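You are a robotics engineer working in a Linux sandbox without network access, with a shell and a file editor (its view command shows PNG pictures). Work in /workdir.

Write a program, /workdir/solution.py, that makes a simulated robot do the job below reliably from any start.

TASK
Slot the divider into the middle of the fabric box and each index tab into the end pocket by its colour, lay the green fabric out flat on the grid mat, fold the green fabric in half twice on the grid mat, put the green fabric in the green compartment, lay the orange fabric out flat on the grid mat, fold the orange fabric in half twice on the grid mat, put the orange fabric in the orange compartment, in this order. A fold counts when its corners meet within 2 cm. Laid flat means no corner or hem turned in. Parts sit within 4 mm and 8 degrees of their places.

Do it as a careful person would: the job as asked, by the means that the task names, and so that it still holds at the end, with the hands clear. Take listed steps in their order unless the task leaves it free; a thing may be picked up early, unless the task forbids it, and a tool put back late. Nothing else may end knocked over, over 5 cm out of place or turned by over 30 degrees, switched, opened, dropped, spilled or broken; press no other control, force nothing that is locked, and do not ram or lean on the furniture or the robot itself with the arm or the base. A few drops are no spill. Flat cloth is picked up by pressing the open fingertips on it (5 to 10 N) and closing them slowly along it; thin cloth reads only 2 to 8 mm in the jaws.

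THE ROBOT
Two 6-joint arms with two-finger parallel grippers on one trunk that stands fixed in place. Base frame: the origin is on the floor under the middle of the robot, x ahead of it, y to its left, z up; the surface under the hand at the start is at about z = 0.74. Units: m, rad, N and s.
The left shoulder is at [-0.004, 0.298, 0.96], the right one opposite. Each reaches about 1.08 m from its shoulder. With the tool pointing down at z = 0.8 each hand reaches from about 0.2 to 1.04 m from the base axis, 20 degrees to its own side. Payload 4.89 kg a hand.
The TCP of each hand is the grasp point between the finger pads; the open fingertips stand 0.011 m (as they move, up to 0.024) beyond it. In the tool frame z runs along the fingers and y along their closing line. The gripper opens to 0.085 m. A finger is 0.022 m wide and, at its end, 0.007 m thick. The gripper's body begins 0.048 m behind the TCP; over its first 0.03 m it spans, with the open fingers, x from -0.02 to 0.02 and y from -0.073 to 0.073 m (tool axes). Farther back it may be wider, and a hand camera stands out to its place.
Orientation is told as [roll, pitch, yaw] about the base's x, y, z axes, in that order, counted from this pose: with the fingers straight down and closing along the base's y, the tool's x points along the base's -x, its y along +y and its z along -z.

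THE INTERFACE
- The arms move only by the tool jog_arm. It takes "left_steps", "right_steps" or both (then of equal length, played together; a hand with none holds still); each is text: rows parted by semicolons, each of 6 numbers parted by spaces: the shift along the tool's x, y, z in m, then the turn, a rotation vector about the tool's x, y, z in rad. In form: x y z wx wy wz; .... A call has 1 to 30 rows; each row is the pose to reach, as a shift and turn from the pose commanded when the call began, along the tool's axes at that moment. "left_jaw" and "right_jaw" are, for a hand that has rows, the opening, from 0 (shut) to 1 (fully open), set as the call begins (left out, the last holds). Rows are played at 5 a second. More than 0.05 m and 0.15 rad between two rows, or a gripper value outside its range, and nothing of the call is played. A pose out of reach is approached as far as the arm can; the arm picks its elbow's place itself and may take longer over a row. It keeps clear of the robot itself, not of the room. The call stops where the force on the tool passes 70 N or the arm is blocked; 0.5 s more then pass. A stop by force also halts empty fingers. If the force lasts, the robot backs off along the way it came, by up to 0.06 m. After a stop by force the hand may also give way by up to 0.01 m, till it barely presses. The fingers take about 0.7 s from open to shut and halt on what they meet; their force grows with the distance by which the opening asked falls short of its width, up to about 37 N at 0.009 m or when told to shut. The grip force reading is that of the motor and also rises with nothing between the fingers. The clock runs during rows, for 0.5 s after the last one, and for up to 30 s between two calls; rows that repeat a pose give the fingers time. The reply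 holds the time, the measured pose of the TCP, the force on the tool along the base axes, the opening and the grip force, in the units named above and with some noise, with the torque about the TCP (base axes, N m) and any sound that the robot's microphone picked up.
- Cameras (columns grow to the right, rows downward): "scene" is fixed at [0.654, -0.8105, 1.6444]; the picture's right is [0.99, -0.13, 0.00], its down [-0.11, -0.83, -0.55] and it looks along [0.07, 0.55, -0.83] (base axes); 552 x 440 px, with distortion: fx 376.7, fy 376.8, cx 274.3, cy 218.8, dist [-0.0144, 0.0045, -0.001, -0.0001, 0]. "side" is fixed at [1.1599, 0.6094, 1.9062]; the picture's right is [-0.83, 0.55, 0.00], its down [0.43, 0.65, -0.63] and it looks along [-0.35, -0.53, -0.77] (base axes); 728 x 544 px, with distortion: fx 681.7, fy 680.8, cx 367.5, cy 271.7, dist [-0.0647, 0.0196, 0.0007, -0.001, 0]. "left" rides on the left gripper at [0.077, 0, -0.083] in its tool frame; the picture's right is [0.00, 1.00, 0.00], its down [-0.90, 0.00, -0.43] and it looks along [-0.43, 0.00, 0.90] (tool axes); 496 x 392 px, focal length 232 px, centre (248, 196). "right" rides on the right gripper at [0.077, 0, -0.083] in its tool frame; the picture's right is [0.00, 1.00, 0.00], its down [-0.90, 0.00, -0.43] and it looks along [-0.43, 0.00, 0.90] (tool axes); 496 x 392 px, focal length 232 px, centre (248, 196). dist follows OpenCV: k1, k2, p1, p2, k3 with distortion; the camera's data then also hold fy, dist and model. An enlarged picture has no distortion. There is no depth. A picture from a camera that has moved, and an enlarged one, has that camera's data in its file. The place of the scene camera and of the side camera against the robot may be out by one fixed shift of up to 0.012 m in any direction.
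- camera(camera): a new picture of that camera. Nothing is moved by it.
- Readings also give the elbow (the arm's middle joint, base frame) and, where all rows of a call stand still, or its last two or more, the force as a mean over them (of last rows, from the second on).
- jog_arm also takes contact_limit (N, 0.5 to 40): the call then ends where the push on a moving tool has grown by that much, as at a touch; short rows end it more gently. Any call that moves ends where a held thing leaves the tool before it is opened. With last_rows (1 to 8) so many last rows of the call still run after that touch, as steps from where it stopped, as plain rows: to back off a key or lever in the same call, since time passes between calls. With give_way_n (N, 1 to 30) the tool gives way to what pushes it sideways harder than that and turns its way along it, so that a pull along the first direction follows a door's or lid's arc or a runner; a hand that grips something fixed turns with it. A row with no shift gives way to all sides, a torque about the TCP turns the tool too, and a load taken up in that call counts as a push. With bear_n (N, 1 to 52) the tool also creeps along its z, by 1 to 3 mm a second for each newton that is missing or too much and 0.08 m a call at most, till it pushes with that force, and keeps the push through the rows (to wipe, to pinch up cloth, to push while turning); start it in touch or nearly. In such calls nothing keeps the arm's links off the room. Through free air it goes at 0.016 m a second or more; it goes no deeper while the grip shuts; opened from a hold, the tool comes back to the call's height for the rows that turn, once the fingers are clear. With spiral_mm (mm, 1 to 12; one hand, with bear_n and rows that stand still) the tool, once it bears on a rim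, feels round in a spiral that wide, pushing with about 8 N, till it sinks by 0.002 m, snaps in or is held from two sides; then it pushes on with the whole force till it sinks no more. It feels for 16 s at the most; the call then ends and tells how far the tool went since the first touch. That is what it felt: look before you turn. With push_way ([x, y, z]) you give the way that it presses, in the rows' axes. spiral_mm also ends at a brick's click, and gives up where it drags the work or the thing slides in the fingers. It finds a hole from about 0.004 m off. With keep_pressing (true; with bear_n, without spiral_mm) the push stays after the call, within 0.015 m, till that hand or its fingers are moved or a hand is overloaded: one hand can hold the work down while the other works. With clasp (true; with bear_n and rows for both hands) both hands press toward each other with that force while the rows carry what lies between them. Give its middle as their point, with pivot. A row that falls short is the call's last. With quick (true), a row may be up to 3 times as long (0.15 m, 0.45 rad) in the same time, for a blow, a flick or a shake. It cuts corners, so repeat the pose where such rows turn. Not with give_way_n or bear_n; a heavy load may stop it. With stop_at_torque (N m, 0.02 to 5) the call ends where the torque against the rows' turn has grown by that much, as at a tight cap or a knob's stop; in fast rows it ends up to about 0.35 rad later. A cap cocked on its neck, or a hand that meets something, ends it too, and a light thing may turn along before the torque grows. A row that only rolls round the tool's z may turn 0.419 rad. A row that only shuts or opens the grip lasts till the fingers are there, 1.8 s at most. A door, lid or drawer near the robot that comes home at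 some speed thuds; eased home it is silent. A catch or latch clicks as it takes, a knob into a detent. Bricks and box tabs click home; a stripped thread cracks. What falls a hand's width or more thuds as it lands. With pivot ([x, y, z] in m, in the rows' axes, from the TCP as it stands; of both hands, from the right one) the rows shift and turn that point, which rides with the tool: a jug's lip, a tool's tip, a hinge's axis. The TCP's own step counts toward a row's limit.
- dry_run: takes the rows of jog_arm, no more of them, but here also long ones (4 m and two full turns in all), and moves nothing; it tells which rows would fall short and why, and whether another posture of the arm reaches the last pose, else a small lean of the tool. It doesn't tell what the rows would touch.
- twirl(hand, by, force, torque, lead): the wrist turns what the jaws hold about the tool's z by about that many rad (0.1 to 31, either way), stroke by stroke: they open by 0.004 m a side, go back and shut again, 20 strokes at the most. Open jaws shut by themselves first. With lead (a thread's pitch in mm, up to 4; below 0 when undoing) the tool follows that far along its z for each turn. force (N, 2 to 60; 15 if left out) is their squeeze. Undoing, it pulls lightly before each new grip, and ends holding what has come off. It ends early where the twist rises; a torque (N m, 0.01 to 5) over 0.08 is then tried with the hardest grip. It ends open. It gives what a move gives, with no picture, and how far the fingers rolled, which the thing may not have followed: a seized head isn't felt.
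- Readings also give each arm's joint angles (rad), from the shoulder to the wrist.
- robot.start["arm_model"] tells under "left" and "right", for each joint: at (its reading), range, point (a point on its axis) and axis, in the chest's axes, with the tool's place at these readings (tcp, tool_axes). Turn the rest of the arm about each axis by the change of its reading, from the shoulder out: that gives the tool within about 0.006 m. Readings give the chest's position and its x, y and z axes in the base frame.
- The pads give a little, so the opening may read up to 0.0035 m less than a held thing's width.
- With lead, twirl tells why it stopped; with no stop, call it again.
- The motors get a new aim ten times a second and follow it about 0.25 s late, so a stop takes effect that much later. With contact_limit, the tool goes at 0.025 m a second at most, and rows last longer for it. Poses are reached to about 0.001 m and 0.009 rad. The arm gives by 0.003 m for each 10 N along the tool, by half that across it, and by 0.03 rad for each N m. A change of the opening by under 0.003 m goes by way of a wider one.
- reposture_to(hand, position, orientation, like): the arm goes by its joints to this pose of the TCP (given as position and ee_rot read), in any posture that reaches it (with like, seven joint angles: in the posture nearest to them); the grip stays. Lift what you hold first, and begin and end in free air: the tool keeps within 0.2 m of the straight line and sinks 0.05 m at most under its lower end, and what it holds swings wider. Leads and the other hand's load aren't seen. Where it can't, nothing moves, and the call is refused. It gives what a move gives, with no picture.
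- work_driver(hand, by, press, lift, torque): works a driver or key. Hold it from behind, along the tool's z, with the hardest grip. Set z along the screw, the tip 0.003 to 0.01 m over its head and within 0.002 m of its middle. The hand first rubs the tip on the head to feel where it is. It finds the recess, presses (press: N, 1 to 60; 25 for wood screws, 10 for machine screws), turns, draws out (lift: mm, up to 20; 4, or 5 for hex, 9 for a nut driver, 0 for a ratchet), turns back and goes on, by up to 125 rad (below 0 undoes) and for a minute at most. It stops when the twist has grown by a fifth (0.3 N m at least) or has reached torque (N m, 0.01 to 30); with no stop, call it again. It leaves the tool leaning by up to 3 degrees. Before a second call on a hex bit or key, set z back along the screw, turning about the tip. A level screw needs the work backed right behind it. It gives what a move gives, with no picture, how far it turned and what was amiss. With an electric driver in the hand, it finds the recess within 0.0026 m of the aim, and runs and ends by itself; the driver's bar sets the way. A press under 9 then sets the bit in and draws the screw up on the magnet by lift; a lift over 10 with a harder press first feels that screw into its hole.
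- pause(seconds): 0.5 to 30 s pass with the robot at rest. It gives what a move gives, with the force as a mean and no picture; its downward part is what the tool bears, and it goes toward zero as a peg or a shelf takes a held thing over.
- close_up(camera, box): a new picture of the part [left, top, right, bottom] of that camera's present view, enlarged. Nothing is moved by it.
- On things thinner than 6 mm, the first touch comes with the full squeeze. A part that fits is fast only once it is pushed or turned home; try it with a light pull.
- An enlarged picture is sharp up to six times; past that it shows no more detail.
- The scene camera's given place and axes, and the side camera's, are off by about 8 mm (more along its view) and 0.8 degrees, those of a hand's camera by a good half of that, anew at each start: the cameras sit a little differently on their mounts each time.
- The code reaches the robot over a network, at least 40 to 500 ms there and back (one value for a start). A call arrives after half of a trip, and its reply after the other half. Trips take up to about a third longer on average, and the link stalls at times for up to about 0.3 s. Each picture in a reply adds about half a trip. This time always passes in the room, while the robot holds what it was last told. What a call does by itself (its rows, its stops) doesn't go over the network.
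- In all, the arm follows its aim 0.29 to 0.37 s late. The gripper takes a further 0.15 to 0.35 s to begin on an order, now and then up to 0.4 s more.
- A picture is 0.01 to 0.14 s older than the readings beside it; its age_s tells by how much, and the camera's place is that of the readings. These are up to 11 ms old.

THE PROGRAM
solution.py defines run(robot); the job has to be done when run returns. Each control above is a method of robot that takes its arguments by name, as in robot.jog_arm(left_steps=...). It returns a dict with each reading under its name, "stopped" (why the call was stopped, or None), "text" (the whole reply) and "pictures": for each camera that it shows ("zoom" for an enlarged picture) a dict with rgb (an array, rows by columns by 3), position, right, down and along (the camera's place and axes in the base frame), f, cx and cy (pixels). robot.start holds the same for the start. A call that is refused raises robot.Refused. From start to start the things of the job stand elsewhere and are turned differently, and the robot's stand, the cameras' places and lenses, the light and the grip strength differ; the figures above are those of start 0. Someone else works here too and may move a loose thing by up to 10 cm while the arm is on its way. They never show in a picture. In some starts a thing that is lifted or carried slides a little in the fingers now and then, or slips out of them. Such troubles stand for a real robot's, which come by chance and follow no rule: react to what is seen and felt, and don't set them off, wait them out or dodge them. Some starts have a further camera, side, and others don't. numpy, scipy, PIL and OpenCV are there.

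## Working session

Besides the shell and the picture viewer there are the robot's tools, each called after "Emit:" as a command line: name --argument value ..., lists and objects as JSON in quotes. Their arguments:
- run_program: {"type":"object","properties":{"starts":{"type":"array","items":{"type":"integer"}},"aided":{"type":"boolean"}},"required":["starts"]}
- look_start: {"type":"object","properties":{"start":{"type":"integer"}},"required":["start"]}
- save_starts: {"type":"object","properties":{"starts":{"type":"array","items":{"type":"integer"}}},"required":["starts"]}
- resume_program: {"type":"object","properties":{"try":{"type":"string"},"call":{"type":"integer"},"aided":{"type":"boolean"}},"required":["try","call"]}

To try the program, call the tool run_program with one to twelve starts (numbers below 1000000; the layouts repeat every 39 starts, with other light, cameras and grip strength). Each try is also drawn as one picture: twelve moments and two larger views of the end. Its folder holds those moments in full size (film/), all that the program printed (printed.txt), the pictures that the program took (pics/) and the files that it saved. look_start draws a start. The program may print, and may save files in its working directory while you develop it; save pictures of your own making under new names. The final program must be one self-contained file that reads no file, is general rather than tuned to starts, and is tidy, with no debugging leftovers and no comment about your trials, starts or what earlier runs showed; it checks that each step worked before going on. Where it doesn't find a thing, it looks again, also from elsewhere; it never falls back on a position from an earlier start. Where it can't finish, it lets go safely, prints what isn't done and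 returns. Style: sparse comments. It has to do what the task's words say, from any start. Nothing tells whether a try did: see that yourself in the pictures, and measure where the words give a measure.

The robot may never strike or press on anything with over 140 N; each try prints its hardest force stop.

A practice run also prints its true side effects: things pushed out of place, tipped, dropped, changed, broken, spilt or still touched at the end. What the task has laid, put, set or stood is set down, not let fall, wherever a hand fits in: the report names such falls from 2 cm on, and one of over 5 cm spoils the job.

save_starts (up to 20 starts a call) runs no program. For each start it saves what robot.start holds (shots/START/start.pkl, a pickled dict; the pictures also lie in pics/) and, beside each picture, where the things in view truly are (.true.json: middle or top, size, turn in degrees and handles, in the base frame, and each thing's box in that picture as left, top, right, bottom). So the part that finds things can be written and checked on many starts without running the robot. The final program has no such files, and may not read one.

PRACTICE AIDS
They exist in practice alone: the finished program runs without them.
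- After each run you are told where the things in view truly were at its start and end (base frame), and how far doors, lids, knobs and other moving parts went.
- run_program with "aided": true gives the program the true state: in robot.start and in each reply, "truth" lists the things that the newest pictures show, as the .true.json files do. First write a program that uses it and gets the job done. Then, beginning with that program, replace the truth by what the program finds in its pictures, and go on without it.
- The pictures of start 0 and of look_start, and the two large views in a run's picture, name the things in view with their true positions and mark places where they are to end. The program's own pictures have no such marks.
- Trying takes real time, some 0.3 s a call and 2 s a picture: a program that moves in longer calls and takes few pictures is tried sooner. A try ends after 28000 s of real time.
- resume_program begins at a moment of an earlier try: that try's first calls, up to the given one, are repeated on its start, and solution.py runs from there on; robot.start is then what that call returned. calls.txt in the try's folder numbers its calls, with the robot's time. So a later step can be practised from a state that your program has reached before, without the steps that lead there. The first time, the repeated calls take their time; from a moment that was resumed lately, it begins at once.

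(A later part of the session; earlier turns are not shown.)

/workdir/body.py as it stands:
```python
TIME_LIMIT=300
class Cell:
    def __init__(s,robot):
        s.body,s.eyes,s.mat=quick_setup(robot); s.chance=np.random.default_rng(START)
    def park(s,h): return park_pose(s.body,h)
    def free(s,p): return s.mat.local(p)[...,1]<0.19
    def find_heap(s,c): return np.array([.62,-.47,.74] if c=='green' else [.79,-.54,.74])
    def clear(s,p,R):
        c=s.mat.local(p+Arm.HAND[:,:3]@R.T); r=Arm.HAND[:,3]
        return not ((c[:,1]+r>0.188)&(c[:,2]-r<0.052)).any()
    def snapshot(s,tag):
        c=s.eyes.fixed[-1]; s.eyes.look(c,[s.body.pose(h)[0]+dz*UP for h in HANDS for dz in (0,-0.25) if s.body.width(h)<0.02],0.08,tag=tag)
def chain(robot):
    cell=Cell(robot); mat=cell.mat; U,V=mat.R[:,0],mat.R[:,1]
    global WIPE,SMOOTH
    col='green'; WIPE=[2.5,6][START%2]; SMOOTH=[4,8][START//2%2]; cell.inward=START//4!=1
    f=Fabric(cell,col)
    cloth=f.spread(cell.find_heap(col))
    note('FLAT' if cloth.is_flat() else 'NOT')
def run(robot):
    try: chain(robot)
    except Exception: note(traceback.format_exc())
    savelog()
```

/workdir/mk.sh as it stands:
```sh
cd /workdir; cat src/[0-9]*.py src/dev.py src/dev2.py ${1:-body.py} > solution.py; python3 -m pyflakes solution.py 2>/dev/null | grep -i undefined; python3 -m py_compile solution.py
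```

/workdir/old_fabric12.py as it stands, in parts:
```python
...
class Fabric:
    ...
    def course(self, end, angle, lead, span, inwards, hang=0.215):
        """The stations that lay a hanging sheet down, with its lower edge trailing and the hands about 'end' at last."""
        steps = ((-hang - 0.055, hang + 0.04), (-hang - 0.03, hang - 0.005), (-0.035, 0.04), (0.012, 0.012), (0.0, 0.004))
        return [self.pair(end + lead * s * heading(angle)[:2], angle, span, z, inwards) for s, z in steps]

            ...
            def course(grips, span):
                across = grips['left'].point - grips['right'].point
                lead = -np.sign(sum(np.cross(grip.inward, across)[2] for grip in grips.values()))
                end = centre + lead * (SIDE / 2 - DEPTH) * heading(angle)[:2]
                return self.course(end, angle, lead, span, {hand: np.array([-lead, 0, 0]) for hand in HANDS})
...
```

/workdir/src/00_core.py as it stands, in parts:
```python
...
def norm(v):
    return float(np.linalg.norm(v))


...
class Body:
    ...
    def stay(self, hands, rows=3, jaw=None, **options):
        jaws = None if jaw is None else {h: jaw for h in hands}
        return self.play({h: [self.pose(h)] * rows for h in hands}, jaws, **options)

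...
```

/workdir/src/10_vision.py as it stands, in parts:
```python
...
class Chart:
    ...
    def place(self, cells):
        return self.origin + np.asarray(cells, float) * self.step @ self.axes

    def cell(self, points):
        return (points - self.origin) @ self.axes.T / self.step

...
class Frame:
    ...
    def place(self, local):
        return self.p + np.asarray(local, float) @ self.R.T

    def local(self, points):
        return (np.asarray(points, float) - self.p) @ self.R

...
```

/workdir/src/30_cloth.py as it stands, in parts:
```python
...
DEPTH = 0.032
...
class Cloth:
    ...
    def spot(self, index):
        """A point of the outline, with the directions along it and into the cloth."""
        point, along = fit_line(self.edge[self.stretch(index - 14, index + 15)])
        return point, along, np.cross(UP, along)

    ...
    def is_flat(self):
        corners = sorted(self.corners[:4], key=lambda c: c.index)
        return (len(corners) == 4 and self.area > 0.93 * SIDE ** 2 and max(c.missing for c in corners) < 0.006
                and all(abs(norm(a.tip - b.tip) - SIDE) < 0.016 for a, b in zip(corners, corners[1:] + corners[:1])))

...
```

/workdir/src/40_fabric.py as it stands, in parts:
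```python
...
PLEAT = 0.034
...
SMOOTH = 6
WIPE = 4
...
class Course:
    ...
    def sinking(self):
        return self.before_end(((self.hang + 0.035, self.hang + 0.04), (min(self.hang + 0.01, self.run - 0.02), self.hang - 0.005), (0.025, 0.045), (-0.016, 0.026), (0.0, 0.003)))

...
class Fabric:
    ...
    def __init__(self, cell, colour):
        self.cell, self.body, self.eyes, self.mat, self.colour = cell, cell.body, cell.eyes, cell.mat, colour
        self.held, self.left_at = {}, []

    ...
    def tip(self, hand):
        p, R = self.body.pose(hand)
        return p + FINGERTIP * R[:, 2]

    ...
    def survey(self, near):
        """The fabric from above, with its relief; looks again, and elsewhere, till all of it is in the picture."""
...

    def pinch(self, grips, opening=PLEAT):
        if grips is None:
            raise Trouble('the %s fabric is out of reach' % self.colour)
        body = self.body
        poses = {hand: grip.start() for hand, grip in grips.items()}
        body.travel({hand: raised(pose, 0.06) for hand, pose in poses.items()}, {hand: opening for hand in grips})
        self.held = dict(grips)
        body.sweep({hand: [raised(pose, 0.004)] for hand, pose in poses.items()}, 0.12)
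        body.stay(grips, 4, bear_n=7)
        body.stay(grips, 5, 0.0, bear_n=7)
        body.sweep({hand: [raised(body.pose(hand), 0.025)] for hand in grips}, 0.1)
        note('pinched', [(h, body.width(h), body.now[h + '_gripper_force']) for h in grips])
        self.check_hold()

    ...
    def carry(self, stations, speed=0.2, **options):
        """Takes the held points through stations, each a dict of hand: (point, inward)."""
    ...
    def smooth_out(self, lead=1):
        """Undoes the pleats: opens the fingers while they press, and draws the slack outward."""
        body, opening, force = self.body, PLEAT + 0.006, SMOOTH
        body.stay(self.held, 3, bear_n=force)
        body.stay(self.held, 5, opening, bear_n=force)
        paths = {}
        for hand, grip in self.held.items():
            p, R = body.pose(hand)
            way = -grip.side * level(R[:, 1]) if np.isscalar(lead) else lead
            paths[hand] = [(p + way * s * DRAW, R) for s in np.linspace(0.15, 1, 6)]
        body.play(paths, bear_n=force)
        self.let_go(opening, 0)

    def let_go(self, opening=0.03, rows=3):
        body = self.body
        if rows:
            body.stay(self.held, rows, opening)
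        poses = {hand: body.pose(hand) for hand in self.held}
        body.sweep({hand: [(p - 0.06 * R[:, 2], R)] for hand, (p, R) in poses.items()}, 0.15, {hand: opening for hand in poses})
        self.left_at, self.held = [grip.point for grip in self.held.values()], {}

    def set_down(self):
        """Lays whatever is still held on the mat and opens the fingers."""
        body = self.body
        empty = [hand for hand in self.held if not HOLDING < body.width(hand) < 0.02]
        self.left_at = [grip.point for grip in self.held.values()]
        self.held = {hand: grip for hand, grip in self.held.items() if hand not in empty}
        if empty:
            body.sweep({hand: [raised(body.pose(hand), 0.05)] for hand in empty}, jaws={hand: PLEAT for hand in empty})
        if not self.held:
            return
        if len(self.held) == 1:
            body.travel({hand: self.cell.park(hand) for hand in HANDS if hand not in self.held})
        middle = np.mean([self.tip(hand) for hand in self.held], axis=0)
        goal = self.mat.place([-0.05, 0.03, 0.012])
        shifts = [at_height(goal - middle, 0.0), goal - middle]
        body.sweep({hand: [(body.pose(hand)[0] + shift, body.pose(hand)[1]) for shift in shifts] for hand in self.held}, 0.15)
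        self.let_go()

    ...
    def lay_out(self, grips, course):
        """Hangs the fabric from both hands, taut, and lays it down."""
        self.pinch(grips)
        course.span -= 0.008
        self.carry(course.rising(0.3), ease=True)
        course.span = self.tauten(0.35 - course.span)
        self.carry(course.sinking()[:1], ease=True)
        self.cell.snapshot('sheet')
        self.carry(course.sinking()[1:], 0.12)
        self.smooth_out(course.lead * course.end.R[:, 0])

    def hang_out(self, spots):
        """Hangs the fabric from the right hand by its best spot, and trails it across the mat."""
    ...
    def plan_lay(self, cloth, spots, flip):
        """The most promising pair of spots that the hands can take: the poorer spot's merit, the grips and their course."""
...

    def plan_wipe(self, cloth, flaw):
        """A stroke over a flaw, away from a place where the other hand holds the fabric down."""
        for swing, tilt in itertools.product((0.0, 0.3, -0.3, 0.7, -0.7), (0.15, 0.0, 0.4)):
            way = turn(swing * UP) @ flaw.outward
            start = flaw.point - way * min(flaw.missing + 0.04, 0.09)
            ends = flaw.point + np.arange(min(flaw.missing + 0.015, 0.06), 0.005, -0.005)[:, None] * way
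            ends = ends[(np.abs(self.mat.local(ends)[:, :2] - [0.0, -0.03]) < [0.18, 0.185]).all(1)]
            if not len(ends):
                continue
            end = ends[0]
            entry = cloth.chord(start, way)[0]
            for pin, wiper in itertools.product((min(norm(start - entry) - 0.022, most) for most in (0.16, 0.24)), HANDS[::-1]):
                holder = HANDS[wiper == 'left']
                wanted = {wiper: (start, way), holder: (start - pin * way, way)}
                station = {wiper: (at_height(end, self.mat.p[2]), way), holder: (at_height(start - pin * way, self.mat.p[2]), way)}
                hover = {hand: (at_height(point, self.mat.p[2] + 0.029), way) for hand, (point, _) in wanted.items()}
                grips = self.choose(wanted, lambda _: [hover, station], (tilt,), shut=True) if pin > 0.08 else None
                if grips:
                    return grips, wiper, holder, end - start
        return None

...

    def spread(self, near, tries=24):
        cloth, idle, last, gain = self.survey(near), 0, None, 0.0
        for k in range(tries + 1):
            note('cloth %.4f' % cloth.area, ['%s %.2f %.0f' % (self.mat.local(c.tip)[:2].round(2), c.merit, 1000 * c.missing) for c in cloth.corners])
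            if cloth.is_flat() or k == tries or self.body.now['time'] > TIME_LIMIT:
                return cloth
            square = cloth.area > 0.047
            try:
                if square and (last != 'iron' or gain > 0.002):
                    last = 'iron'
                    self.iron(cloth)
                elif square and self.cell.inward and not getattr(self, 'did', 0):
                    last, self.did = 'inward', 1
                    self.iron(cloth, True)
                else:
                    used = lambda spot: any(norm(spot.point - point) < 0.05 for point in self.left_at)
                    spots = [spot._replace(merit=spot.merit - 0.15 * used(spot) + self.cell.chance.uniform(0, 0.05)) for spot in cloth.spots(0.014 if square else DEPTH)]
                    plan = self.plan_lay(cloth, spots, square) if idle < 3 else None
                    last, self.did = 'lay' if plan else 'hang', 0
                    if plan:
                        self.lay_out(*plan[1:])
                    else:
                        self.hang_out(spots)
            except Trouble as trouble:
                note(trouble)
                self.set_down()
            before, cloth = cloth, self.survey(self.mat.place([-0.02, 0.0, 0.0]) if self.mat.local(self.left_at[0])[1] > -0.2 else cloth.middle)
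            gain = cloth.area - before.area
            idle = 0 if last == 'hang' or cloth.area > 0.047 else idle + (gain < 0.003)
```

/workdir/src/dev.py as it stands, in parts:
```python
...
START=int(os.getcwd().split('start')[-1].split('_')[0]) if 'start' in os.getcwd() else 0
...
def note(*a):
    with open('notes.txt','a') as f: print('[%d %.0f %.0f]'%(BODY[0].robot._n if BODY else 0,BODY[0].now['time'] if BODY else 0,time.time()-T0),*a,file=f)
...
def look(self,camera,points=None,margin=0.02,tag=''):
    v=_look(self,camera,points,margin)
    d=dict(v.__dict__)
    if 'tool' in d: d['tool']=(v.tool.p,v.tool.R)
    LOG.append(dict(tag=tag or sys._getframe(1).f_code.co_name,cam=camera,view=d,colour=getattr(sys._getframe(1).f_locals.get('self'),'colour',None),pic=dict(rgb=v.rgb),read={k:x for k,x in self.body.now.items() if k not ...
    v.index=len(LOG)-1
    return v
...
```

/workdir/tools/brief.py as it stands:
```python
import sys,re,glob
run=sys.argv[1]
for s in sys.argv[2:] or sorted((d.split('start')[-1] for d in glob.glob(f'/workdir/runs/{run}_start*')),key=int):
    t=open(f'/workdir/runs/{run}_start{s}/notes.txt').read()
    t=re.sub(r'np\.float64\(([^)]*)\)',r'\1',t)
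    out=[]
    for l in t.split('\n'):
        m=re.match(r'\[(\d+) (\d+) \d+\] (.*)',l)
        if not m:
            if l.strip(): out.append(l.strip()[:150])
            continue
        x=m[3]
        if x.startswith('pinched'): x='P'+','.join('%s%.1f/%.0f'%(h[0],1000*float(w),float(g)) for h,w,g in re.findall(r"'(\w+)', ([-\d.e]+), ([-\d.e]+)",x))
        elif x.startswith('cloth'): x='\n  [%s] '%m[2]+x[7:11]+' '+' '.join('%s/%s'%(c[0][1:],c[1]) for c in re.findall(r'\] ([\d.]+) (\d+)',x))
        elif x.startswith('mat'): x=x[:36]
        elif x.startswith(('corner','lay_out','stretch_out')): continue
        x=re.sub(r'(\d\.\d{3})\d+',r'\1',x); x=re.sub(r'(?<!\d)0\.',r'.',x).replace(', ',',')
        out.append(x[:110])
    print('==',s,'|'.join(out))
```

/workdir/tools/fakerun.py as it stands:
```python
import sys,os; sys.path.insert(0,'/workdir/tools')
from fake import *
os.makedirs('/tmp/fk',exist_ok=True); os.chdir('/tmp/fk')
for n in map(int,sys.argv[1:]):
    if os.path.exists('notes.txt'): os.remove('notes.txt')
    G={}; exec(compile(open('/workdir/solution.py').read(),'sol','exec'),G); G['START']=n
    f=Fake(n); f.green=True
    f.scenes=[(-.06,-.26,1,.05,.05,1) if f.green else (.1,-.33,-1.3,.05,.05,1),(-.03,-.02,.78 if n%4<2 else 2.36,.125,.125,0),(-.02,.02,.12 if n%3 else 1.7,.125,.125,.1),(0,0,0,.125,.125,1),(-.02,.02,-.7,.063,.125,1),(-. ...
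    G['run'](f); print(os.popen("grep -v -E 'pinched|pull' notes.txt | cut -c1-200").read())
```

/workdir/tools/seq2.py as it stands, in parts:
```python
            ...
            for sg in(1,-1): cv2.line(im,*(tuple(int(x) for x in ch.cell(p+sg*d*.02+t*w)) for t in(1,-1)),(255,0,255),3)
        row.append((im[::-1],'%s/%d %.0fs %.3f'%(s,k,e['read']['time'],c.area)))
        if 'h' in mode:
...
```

```bash
cd /workdir; python3 - <<'EOF'
p='tools/seq2.py'; s=open(p).read()
s=s.replace("        row.append((im[::-1]","""        for a,b,d,inw in e.get('strokes',[]):
            P=lambda p:tuple(int(x) for x in ch.cell(p)); cl=(255,0,0) if inw else (255,255,0)
            cv2.arrowedLine(im,P(b),P(d),cl,1); cv2.circle(im,P(a),3,cl,-1)
        row.append((im[::-1]""")
open(p,'w').write(s)
EOF
python3 tools/brief.py 014 1 5 6 7 9 10 11 | cut -c1-330; python3 tools/seq2.py 014 270 view/a.png f 1 9 10 11 7 0
```

```text
== 1 
  [20] .015 .90/0|pair 1.03/1.03 n1  -1.0 t.2 [-.11 -.2 ]e.50 [-.05 -.35]e.21|Pl1.7/38,r1.7/36|taut .169 .028 2.2|
  [58] .041 .93/0 .92/2|pair 2.81/2.81 n1 hem 1.0 t.0 [.02 .05]C.99 [-.05 -.14]C.99|Pl2.1/7,r1.7/37|taut .208 .018 1.0|OFF left .022 .003 None|
  [100] .056 .93/1 .89/2 .83/0 .56/0|w r .40 [ 5.  . 25.] [-2. -.  5.] |OFF left .014 .024 None|w r .15 [-6.  6. 17.] [-3.  1. 12.] |OFF left .008 .001 None|w l .15 [-2. -3. 18.] [ 4. -6. 11.] |OFF right .010 .007 None|w l .15 [-2. -2. 19.] [ 4. -6. 12.] |OFF right .010 .006 None|
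  [147] .041 .88/0 .87/4 .86/0 .69/2|pair 2.43/2.43 n1 hem -1.0 t.0 [.02 .11]C.81 [ .07 -.08]C.80|Pl1.8/38,r2.0/8|taut .211 .036 1.8|
  [190] .057 .93/1 .89/0 .74/0 .59/2|w r .40 [-10.   1.  20.] [16. -. 24.] |OFF right .016 .040 None|OFF left .012 .005 None|OFF right .170 .270 stopped in row 9 (right hand): the force on the tool passed its limit at 76 N (the reading|OFF left .138 .172 stopped in row 9 (right hand): the force on the tool passed its limit at 76
== 5 
  [19] .015 .89/0 .64/4|pair 1.12/1.12 n1  -1.0 t.2 [-.12 -.2 ]e.52 [-.04 -.33]C.31|OFF left .004 .006 stopped in row 2 (left hand): the held thing left the tool; the commanded pose is now the m|OFF right .004 .001 stopped in row 2 (left hand): the held thing left the tool; the commanded pose is now the |Pl.1/31,r1.6/38|the gree
== 6 
  [20] .016 .86/0 .82/3 .61/0|pair 1.26/1.26 n1  -1.0 t.2 [-.12 -.2 ]e.54 [-.04 -.33]C.44|OFF left .011 .007 stopped in row 2 (left hand): the held thing left the tool; the commanded pose is now the m|OFF right .007 .005 stopped in row 2 (left hand): the held thing left the tool; the commanded pose is now the |Pl.0/25,r2.2/40|th
== 7 
  [22] .016 .89/0 .66/4|pair 1.35/1.35 n1  -1.0 t.2 [-.11 -.2 ]e.54 [-.04 -.33]C.53|Pl1.7/32,r2.3/32|taut .156 .034 1.6|
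  [68] .026 .86/3 .62/17|pair 1.41/1.41 n1 hem 1.0 t.4 [-.12  .04]d.27 [-.02 -.04]C.65|Pl1.3/32,r3.0/4|taut .113 .014 1.3|
  [115] .047 .93/0 .92/1 .58/13|w r .40 [ 4.  1. 23.] [-4. -2.  8.] |OFF left .017 .021 None|w r .40 [ 8.  2. 24.] [-3.  . 12.] |OFF left .015 .028 None|w l .15 [-8. -3. 18.] [-. -1. 10.] |OFF right .008 .002 None|w r .15 [-6.  5. 16.] [-4.  2.  9.] |OFF left .009 .002 None|w r .40 [-8.  1. 16.] [-1.  . 10.] |OFF left .010 .004 
== 9 
  [19] .015 .91/0 .34/8|pair 1.15/1.15 n1  -1.0 t.2 [-.12 -.2 ]e.55 [-.05 -.33]C.32|Pl1.3/32,r1.5/32|taut .143 .022 1.2|
  [59] .041 .93/2 .67/0 .35/2|pair 2.32/2.32 n1 hem 1.0 t.0 [.02 .01]d.63 [-.04 -.14]C1.00|Pl1.5/32,r1.4/32|taut .158 .016 1.6|
  [100] .050 .95/0 .78/0 .63/0 .55/0|w r .40 [ .  4. 21.] [-8. -1. 12.] |OFF left .014 .018 None|w r .40 [ 4.  2. 22.] [-7. -.  9.] |OFF left .015 .022 None|no stroke [.13 .09]|w l .15 [-3. 12. 19.] [ 1. -3. 12.] |OFF right .008 .014 None|w l .15 [-3.  1. 18.] [ 5. -5.  9.] |OFF right .008 .002 None|
  [152] .051 .91/1 .90/0 .84/1 .59/5|OFF right .031 .198 None|OFF left .049 .161 None|an arm fell short|Traceback (most recent call last):|File "solution.py", line 1251, in run|try: chain(robot)|~~~~~^^^^^^^|File "solution.py", line 1248, in chain|cloth=f.spread(cell.find_heap(col))|File "solution.py", line 1146, in spread|befor
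== 10 
  [18] .016 .88/0 .71/1 .48/0|pair 1.15/1.15 n1  -1.0 t.2 [-.12 -.2 ]e.47 [-.06 -.33]C.39|Pl1.5/37,r1.9/6|taut .146 .026 2.3|
  [59] .044 .90/0 .87/0 .52/2|pair 2.81/2.81 n1 hem 1.0 t.0 [.02 .05]C.97 [-.03 -.14]C.96|Pl1.5/38,r1.9/36|taut .207 .019 1.8|OFF left .015 .005 None|
  [98] .058 .95/0 .93/0 .91/0 .81/3|FLAT
== 11 
  [20] .015 .83/0|pair .95/.95 n1  -1.0 t.2 [-.11 -.19]e.46 [-.07 -.34]e.19|Pl1.8/38,r1.7/37|taut .171 .044 1.6|
  [65] .046 .92/1 .90/0|pair 2.89/2.89 n1 hem 1.0 t.0 [.03 .04]C1.00 [-.01 -.16]C.96|Pl1.7/5,r1.9/39|taut .206 .012 1.4|
  [108] .057 .93/0 .92/1 .82/0 .47/2|w l .00 [-2. -1. 18.] [ 1. -4.  6.] |w l .15 [-2.  1. 18.] [ 8. -1. 11.] |OFF right .010 .004 None|
  [138] .055 .93/0 .92/1 .89/1 .70/9|OFF right .014 .083 None|an arm fell short|Traceback (most recent call last):|File "solution.py", line 1251, in run|try: chain(robot)|~~~~~^^^^^^^|File "solution.py", line 1248, in chain|cloth=f.spread(cell.find_heap(col))|File "solution.py", line 1146, in spread|before, cloth = cloth, self.s
```

View /workdir/view/a.png

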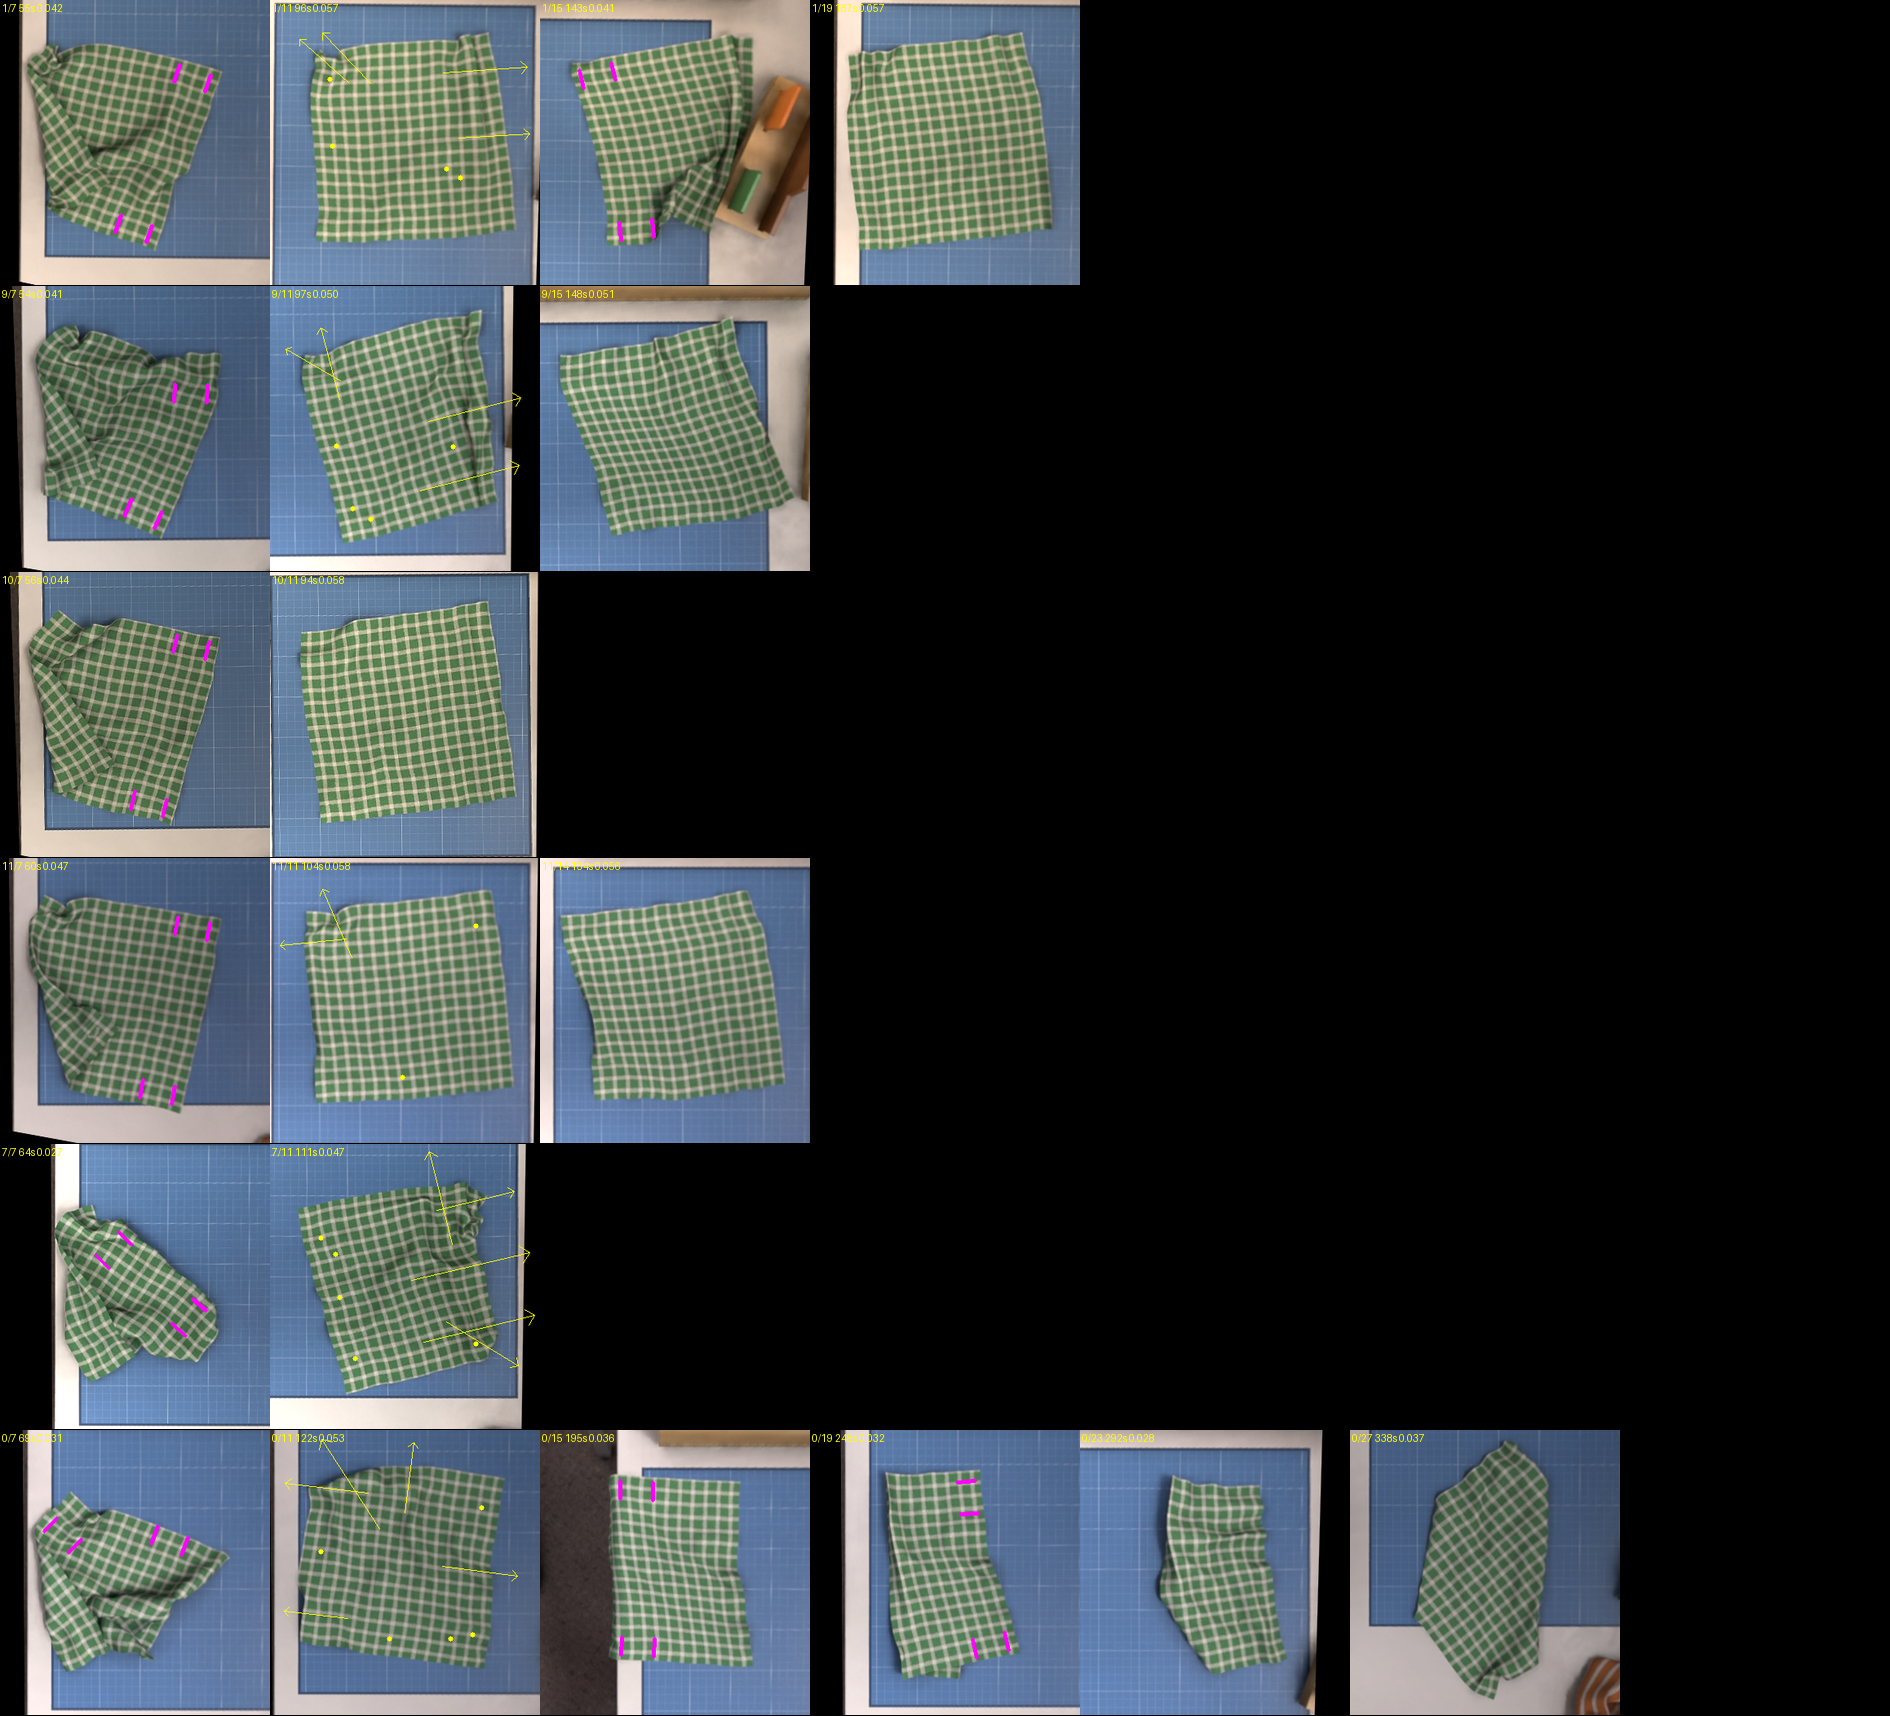

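```bash
cd /workdir; python3 tools/seq2.py 014 240 view/a.png f 2 3 4 8; for s in 5 9 11 1 7; do echo == $s; tail -4 runs/014_start$s/notes.txt | cut -c1-260; done; grep -n "OFF" runs/014_start11/notes.txt runs/014_start9/notes.txt| tail -5 | cut -c1-200; sed -n '66,70p' runs/014_start11/calls.txt | cut -c1-400
```

```text
== 5
  File "solution.py", line 885, in survey
    raise Trouble('the %s fabric is not in view' % self.colour)
<run_path>.Trouble: the green fabric is not in view

== 9
    before, cloth = cloth, self.survey(self.mat.place([-0.02, 0.0, 0.0]) if self.mat.local(self.left_at[0])[1] > -0.2 else cloth.middle)
                                                                                           ~~~~~~~~~~~~^^^
IndexError: list index out of range

== 11
    before, cloth = cloth, self.survey(self.mat.place([-0.02, 0.0, 0.0]) if self.mat.local(self.left_at[0])[1] > -0.2 else cloth.middle)
                                                                                           ~~~~~~~~~~~~^^^
IndexError: list index out of range

== 1
    before, cloth = cloth, self.survey(self.mat.place([-0.02, 0.0, 0.0]) if self.mat.local(self.left_at[0])[1] > -0.2 else cloth.middle)
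                                                                                           ~~~~~~~~~~~~^^^
IndexError: list index out of range

== 7
  File "solution.py", line 239, in travel
    raise Trouble(stopped or 'an arm fell short')
<run_path>.Trouble: an arm fell short

runs/014_start9/notes.txt:13:[63 123 369] OFF left 0.0152 0.022 None
runs/014_start9/notes.txt:16:[68 135 393] OFF right 0.0088 0.014 None
runs/014_start9/notes.txt:18:[73 144 413] OFF right 0.0087 0.002 None
runs/014_start9/notes.txt:20:[82 156 429] OFF right 0.0317 0.198 None
runs/014_start9/notes.txt:21:[82 156 429] OFF left 0.0493 0.161 None
66 136.3 s close_up
67 137.8 s jog_arm
68 138.1 s close_up
69 142.5 s jog_arm
```

View /workdir/view/a.png

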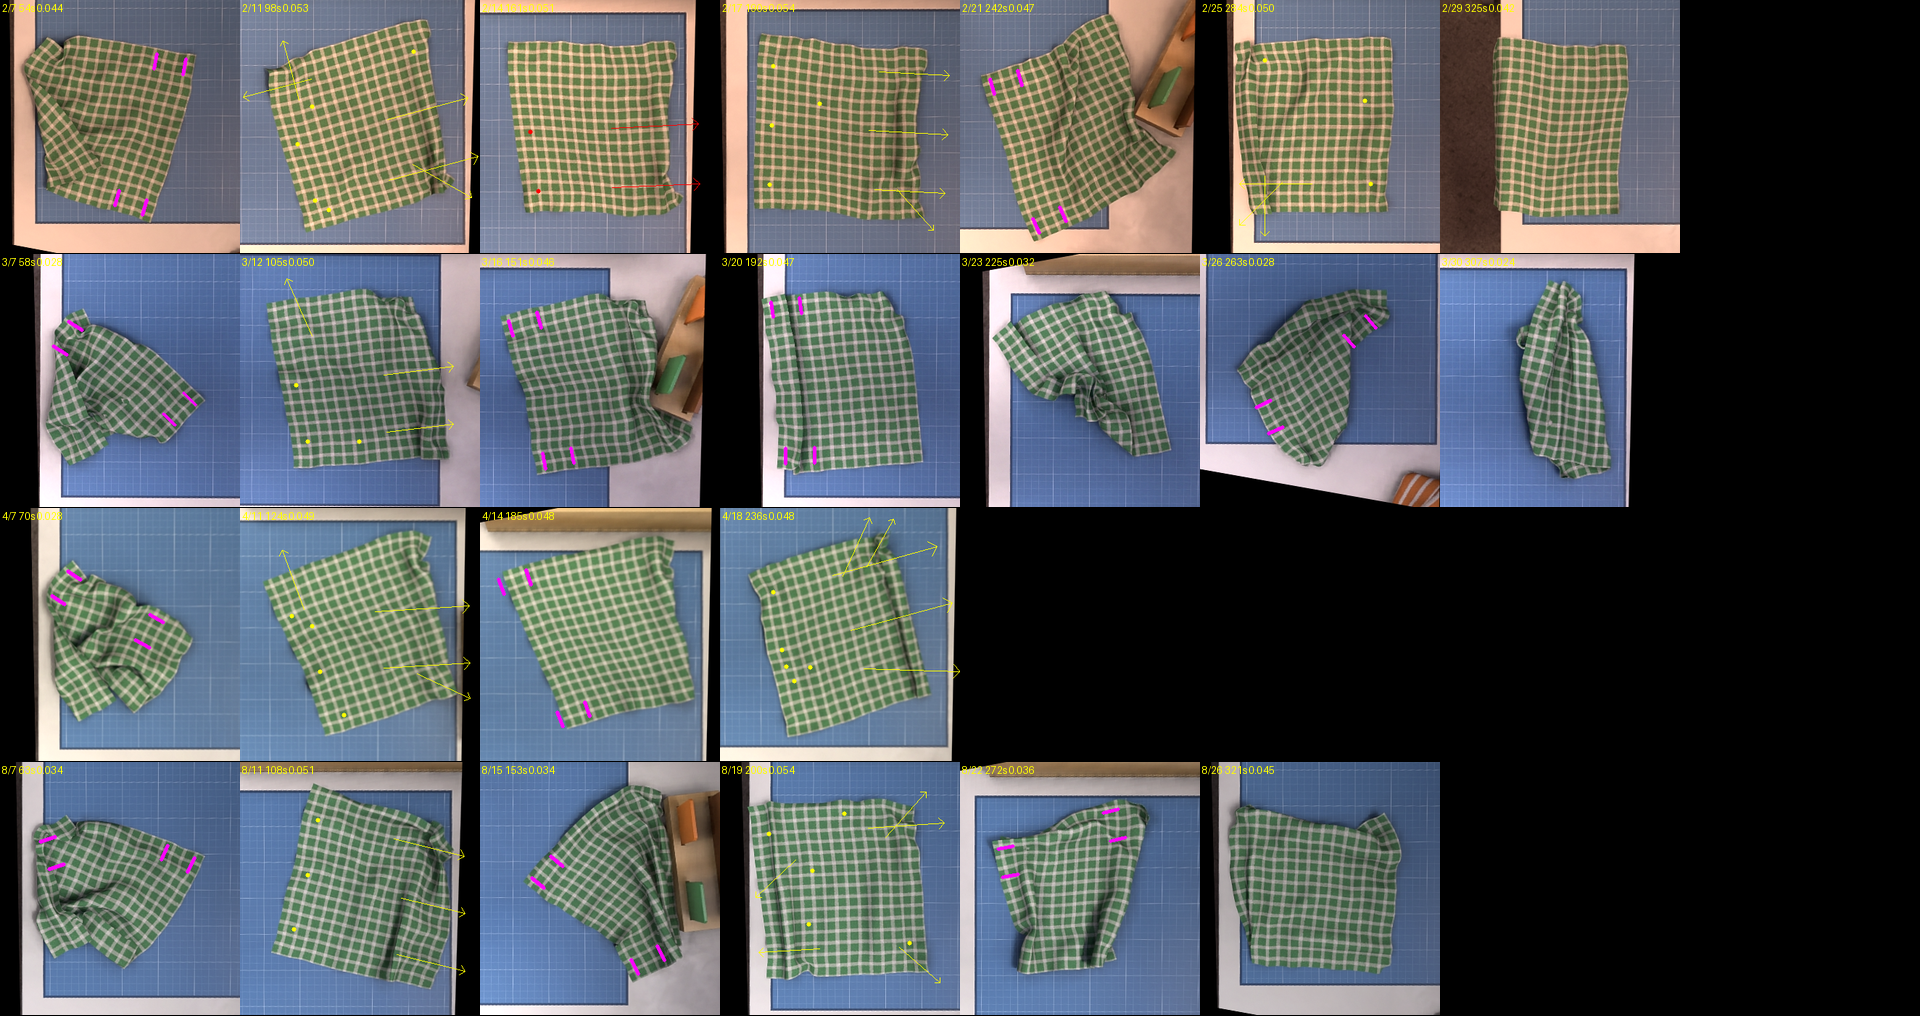

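```bash
cd /workdir; cp src/40_fabric.py old_fabric14.py; python3 - <<'EOF'
p='src/40_fabric.py'; s=open(p).read()
a=s.index("    def plan_wipe(self")
s=s[:a]+'''    def spread(self, near, tries=24):
        cloth, idle = self.survey(near), 0
        for k in range(tries + 1):
            note('cloth %.4f' % cloth.area, ['%s %.2f %.0f' % (self.mat.local(c.tip)[:2].round(2), c.merit, 1000 * c.missing) for c in cloth.corners], 'FLAT' * cloth.is_flat())
            if k == tries or self.body.now['time'] > TIME_LIMIT:
                return cloth
            used = lambda spot: any(norm(spot.point - point) < 0.05 for point in self.left_at)
            spots = [spot._replace(merit=spot.merit - 0.15 * used(spot) + self.cell.chance.uniform(0, 0.05)) for spot in cloth.spots(DEPTH)]
            plan = self.plan_lay(cloth, spots, False) if idle < 3 else None
            self.diag = cloth.area > 0.038
            try:
                if plan:
                    self.lay_out(*plan[1:])
                else:
                    self.hang_out(spots)
            except Trouble as trouble:
                note(trouble)
                self.set_down()
            before, cloth = cloth, self.survey(self.mat.place([-0.02, 0.0, 0.0]) if self.mat.local(self.left_at[0])[1] > -0.2 else cloth.middle)
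            idle = 0 if not plan or cloth.area > 0.047 else idle + (cloth.area < before.area + 0.003)

    def peek(self, tag):
        if self.diag:
            for hand in self.held:
                self.eyes.look(hand, [self.tip(hand)], 0.06, tag=tag)
'''
s=s.replace('''        body.stay(self.held, 5, opening, bear_n=force)
''','''        self.peek('down')
        body.stay(self.held, 5, opening, bear_n=force)
        self.peek('open')
''')
s=s.replace('''        self.cell.snapshot('sheet')
        self.carry(course.sinking()[1:], 0.12)
''','''        self.carry(course.sinking()[1:-1], 0.12)
        self.peek('over')
        self.carry(course.sinking()[-1:], 0.12)
''')
s=s.replace("(-0.016, 0.026), (0.0, 0.003))","(-0.016, DEPTH - PLEAT / 2 + 0.011), (0.0, 0.003))")
s=s.replace("    def pinch(self, grips, opening=PLEAT):\n","    def pinch(self, grips, opening=None):\n        opening = opening or PLEAT\n")
s=s.replace("self.left_at, self.held = [grip.point for grip in self.held.values()], {}","self.left_at, self.held = [self.tip(hand) for hand in self.held], {}")
s=s.replace("self.held, self.left_at = {}, []","self.held, self.left_at = {}, [self.mat.p]")
s=s.replace("        self.left_at = [grip.point for grip in self.held.values()]\n","        self.left_at = [self.tip(hand) for hand in self.held] or self.left_at\n")
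open(p,'w').write(s)
p='body.py'; s=open(p).read()
s=s.replace("TIME_LIMIT=300","TIME_LIMIT=250")
a=s.index("    global WIPE"); b=s.index("    f=Fabric")
s=s[:a]+"    global SMOOTH,DEPTH,PLEAT\n    col='orange' if START in (6,9,10) else 'green'; SMOOTH=[8,14][START%2]; DEPTH,PLEAT=[(.032,.034),(.026,.024),(.040,.034)][START//2%3]\n"+s[b:]
open(p,'w').write(s)
EOF
sh mk.sh; timeout 500 python3 tools/fakerun.py 3 2>&1 | cut -c1-120 | grep -v cloth | head -20
```

```text
[12 18 2] Traceback (most recent call last):
  File "sol", line 1199, in run
  File "sol", line 1196, in chain
  File "sol", line 1075, in spread
TypeError: can't multiply sequence by non-int of type 'numpy.bool'
```

```bash
cd /workdir; sed -i "s/'FLAT' \* cloth.is_flat()/'FLAT' * bool(cloth.is_flat())/" src/40_fabric.py; sh mk.sh; timeout 500 python3 tools/fakerun.py 3 2>&1 | cut -c1-120 | grep -v cloth | head -20
```

```text
  UNREACHABLE 73 left [ 0.8429 -0.1234  0.7688]
  UNREACHABLE 74 left [ 0.8431 -0.1194  0.7884]
  UNREACHABLE 74 left [ 0.8433 -0.1155  0.808 ]
  UNREACHABLE 74 left [ 0.8435 -0.1115  0.8276]
[12 18 2] hang [-0.02 -0.26] 1.02 True
[32 53 5] pair 2.26/2.26 n1 hem -1.0 t0.2 [-0.17 -0.01]C1.00 [-0.05 -0.14]d0.64
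[40 78 5] taut 0.330 0.184 -0.4
[53 98 9] pair 3.02/3.02 n1 hem 1.0 t0.2 [-0.14  0.1 ]C1.01 [0.07 0.13]C0.99
[61 120 9] taut 0.332 0.144 -0.4
[80 140 13] pair 3.01/3.01 n1 hem -1.0 t0.0 [-0.1   0.11]C1.01 [-0.1  -0.11]C0.99
[88 161 14] taut 0.338 0.140 -0.4
[107 181 17] pair 2.72/2.72 n1 hem -1.0 t0.0 [0.02 0.12]C0.99 [-0.12 -0.04]C0.99
[115 204 17] taut 0.341 0.144 -0.4
[128 224 19] pair 2.13/2.15 n3  -1.0 t0.4 [-0.1   0.04]C1.00 [0.02 0.05]C0.97
[136 254 20] taut 0.336 0.240 -0.4
[149 273 21] NOT
```

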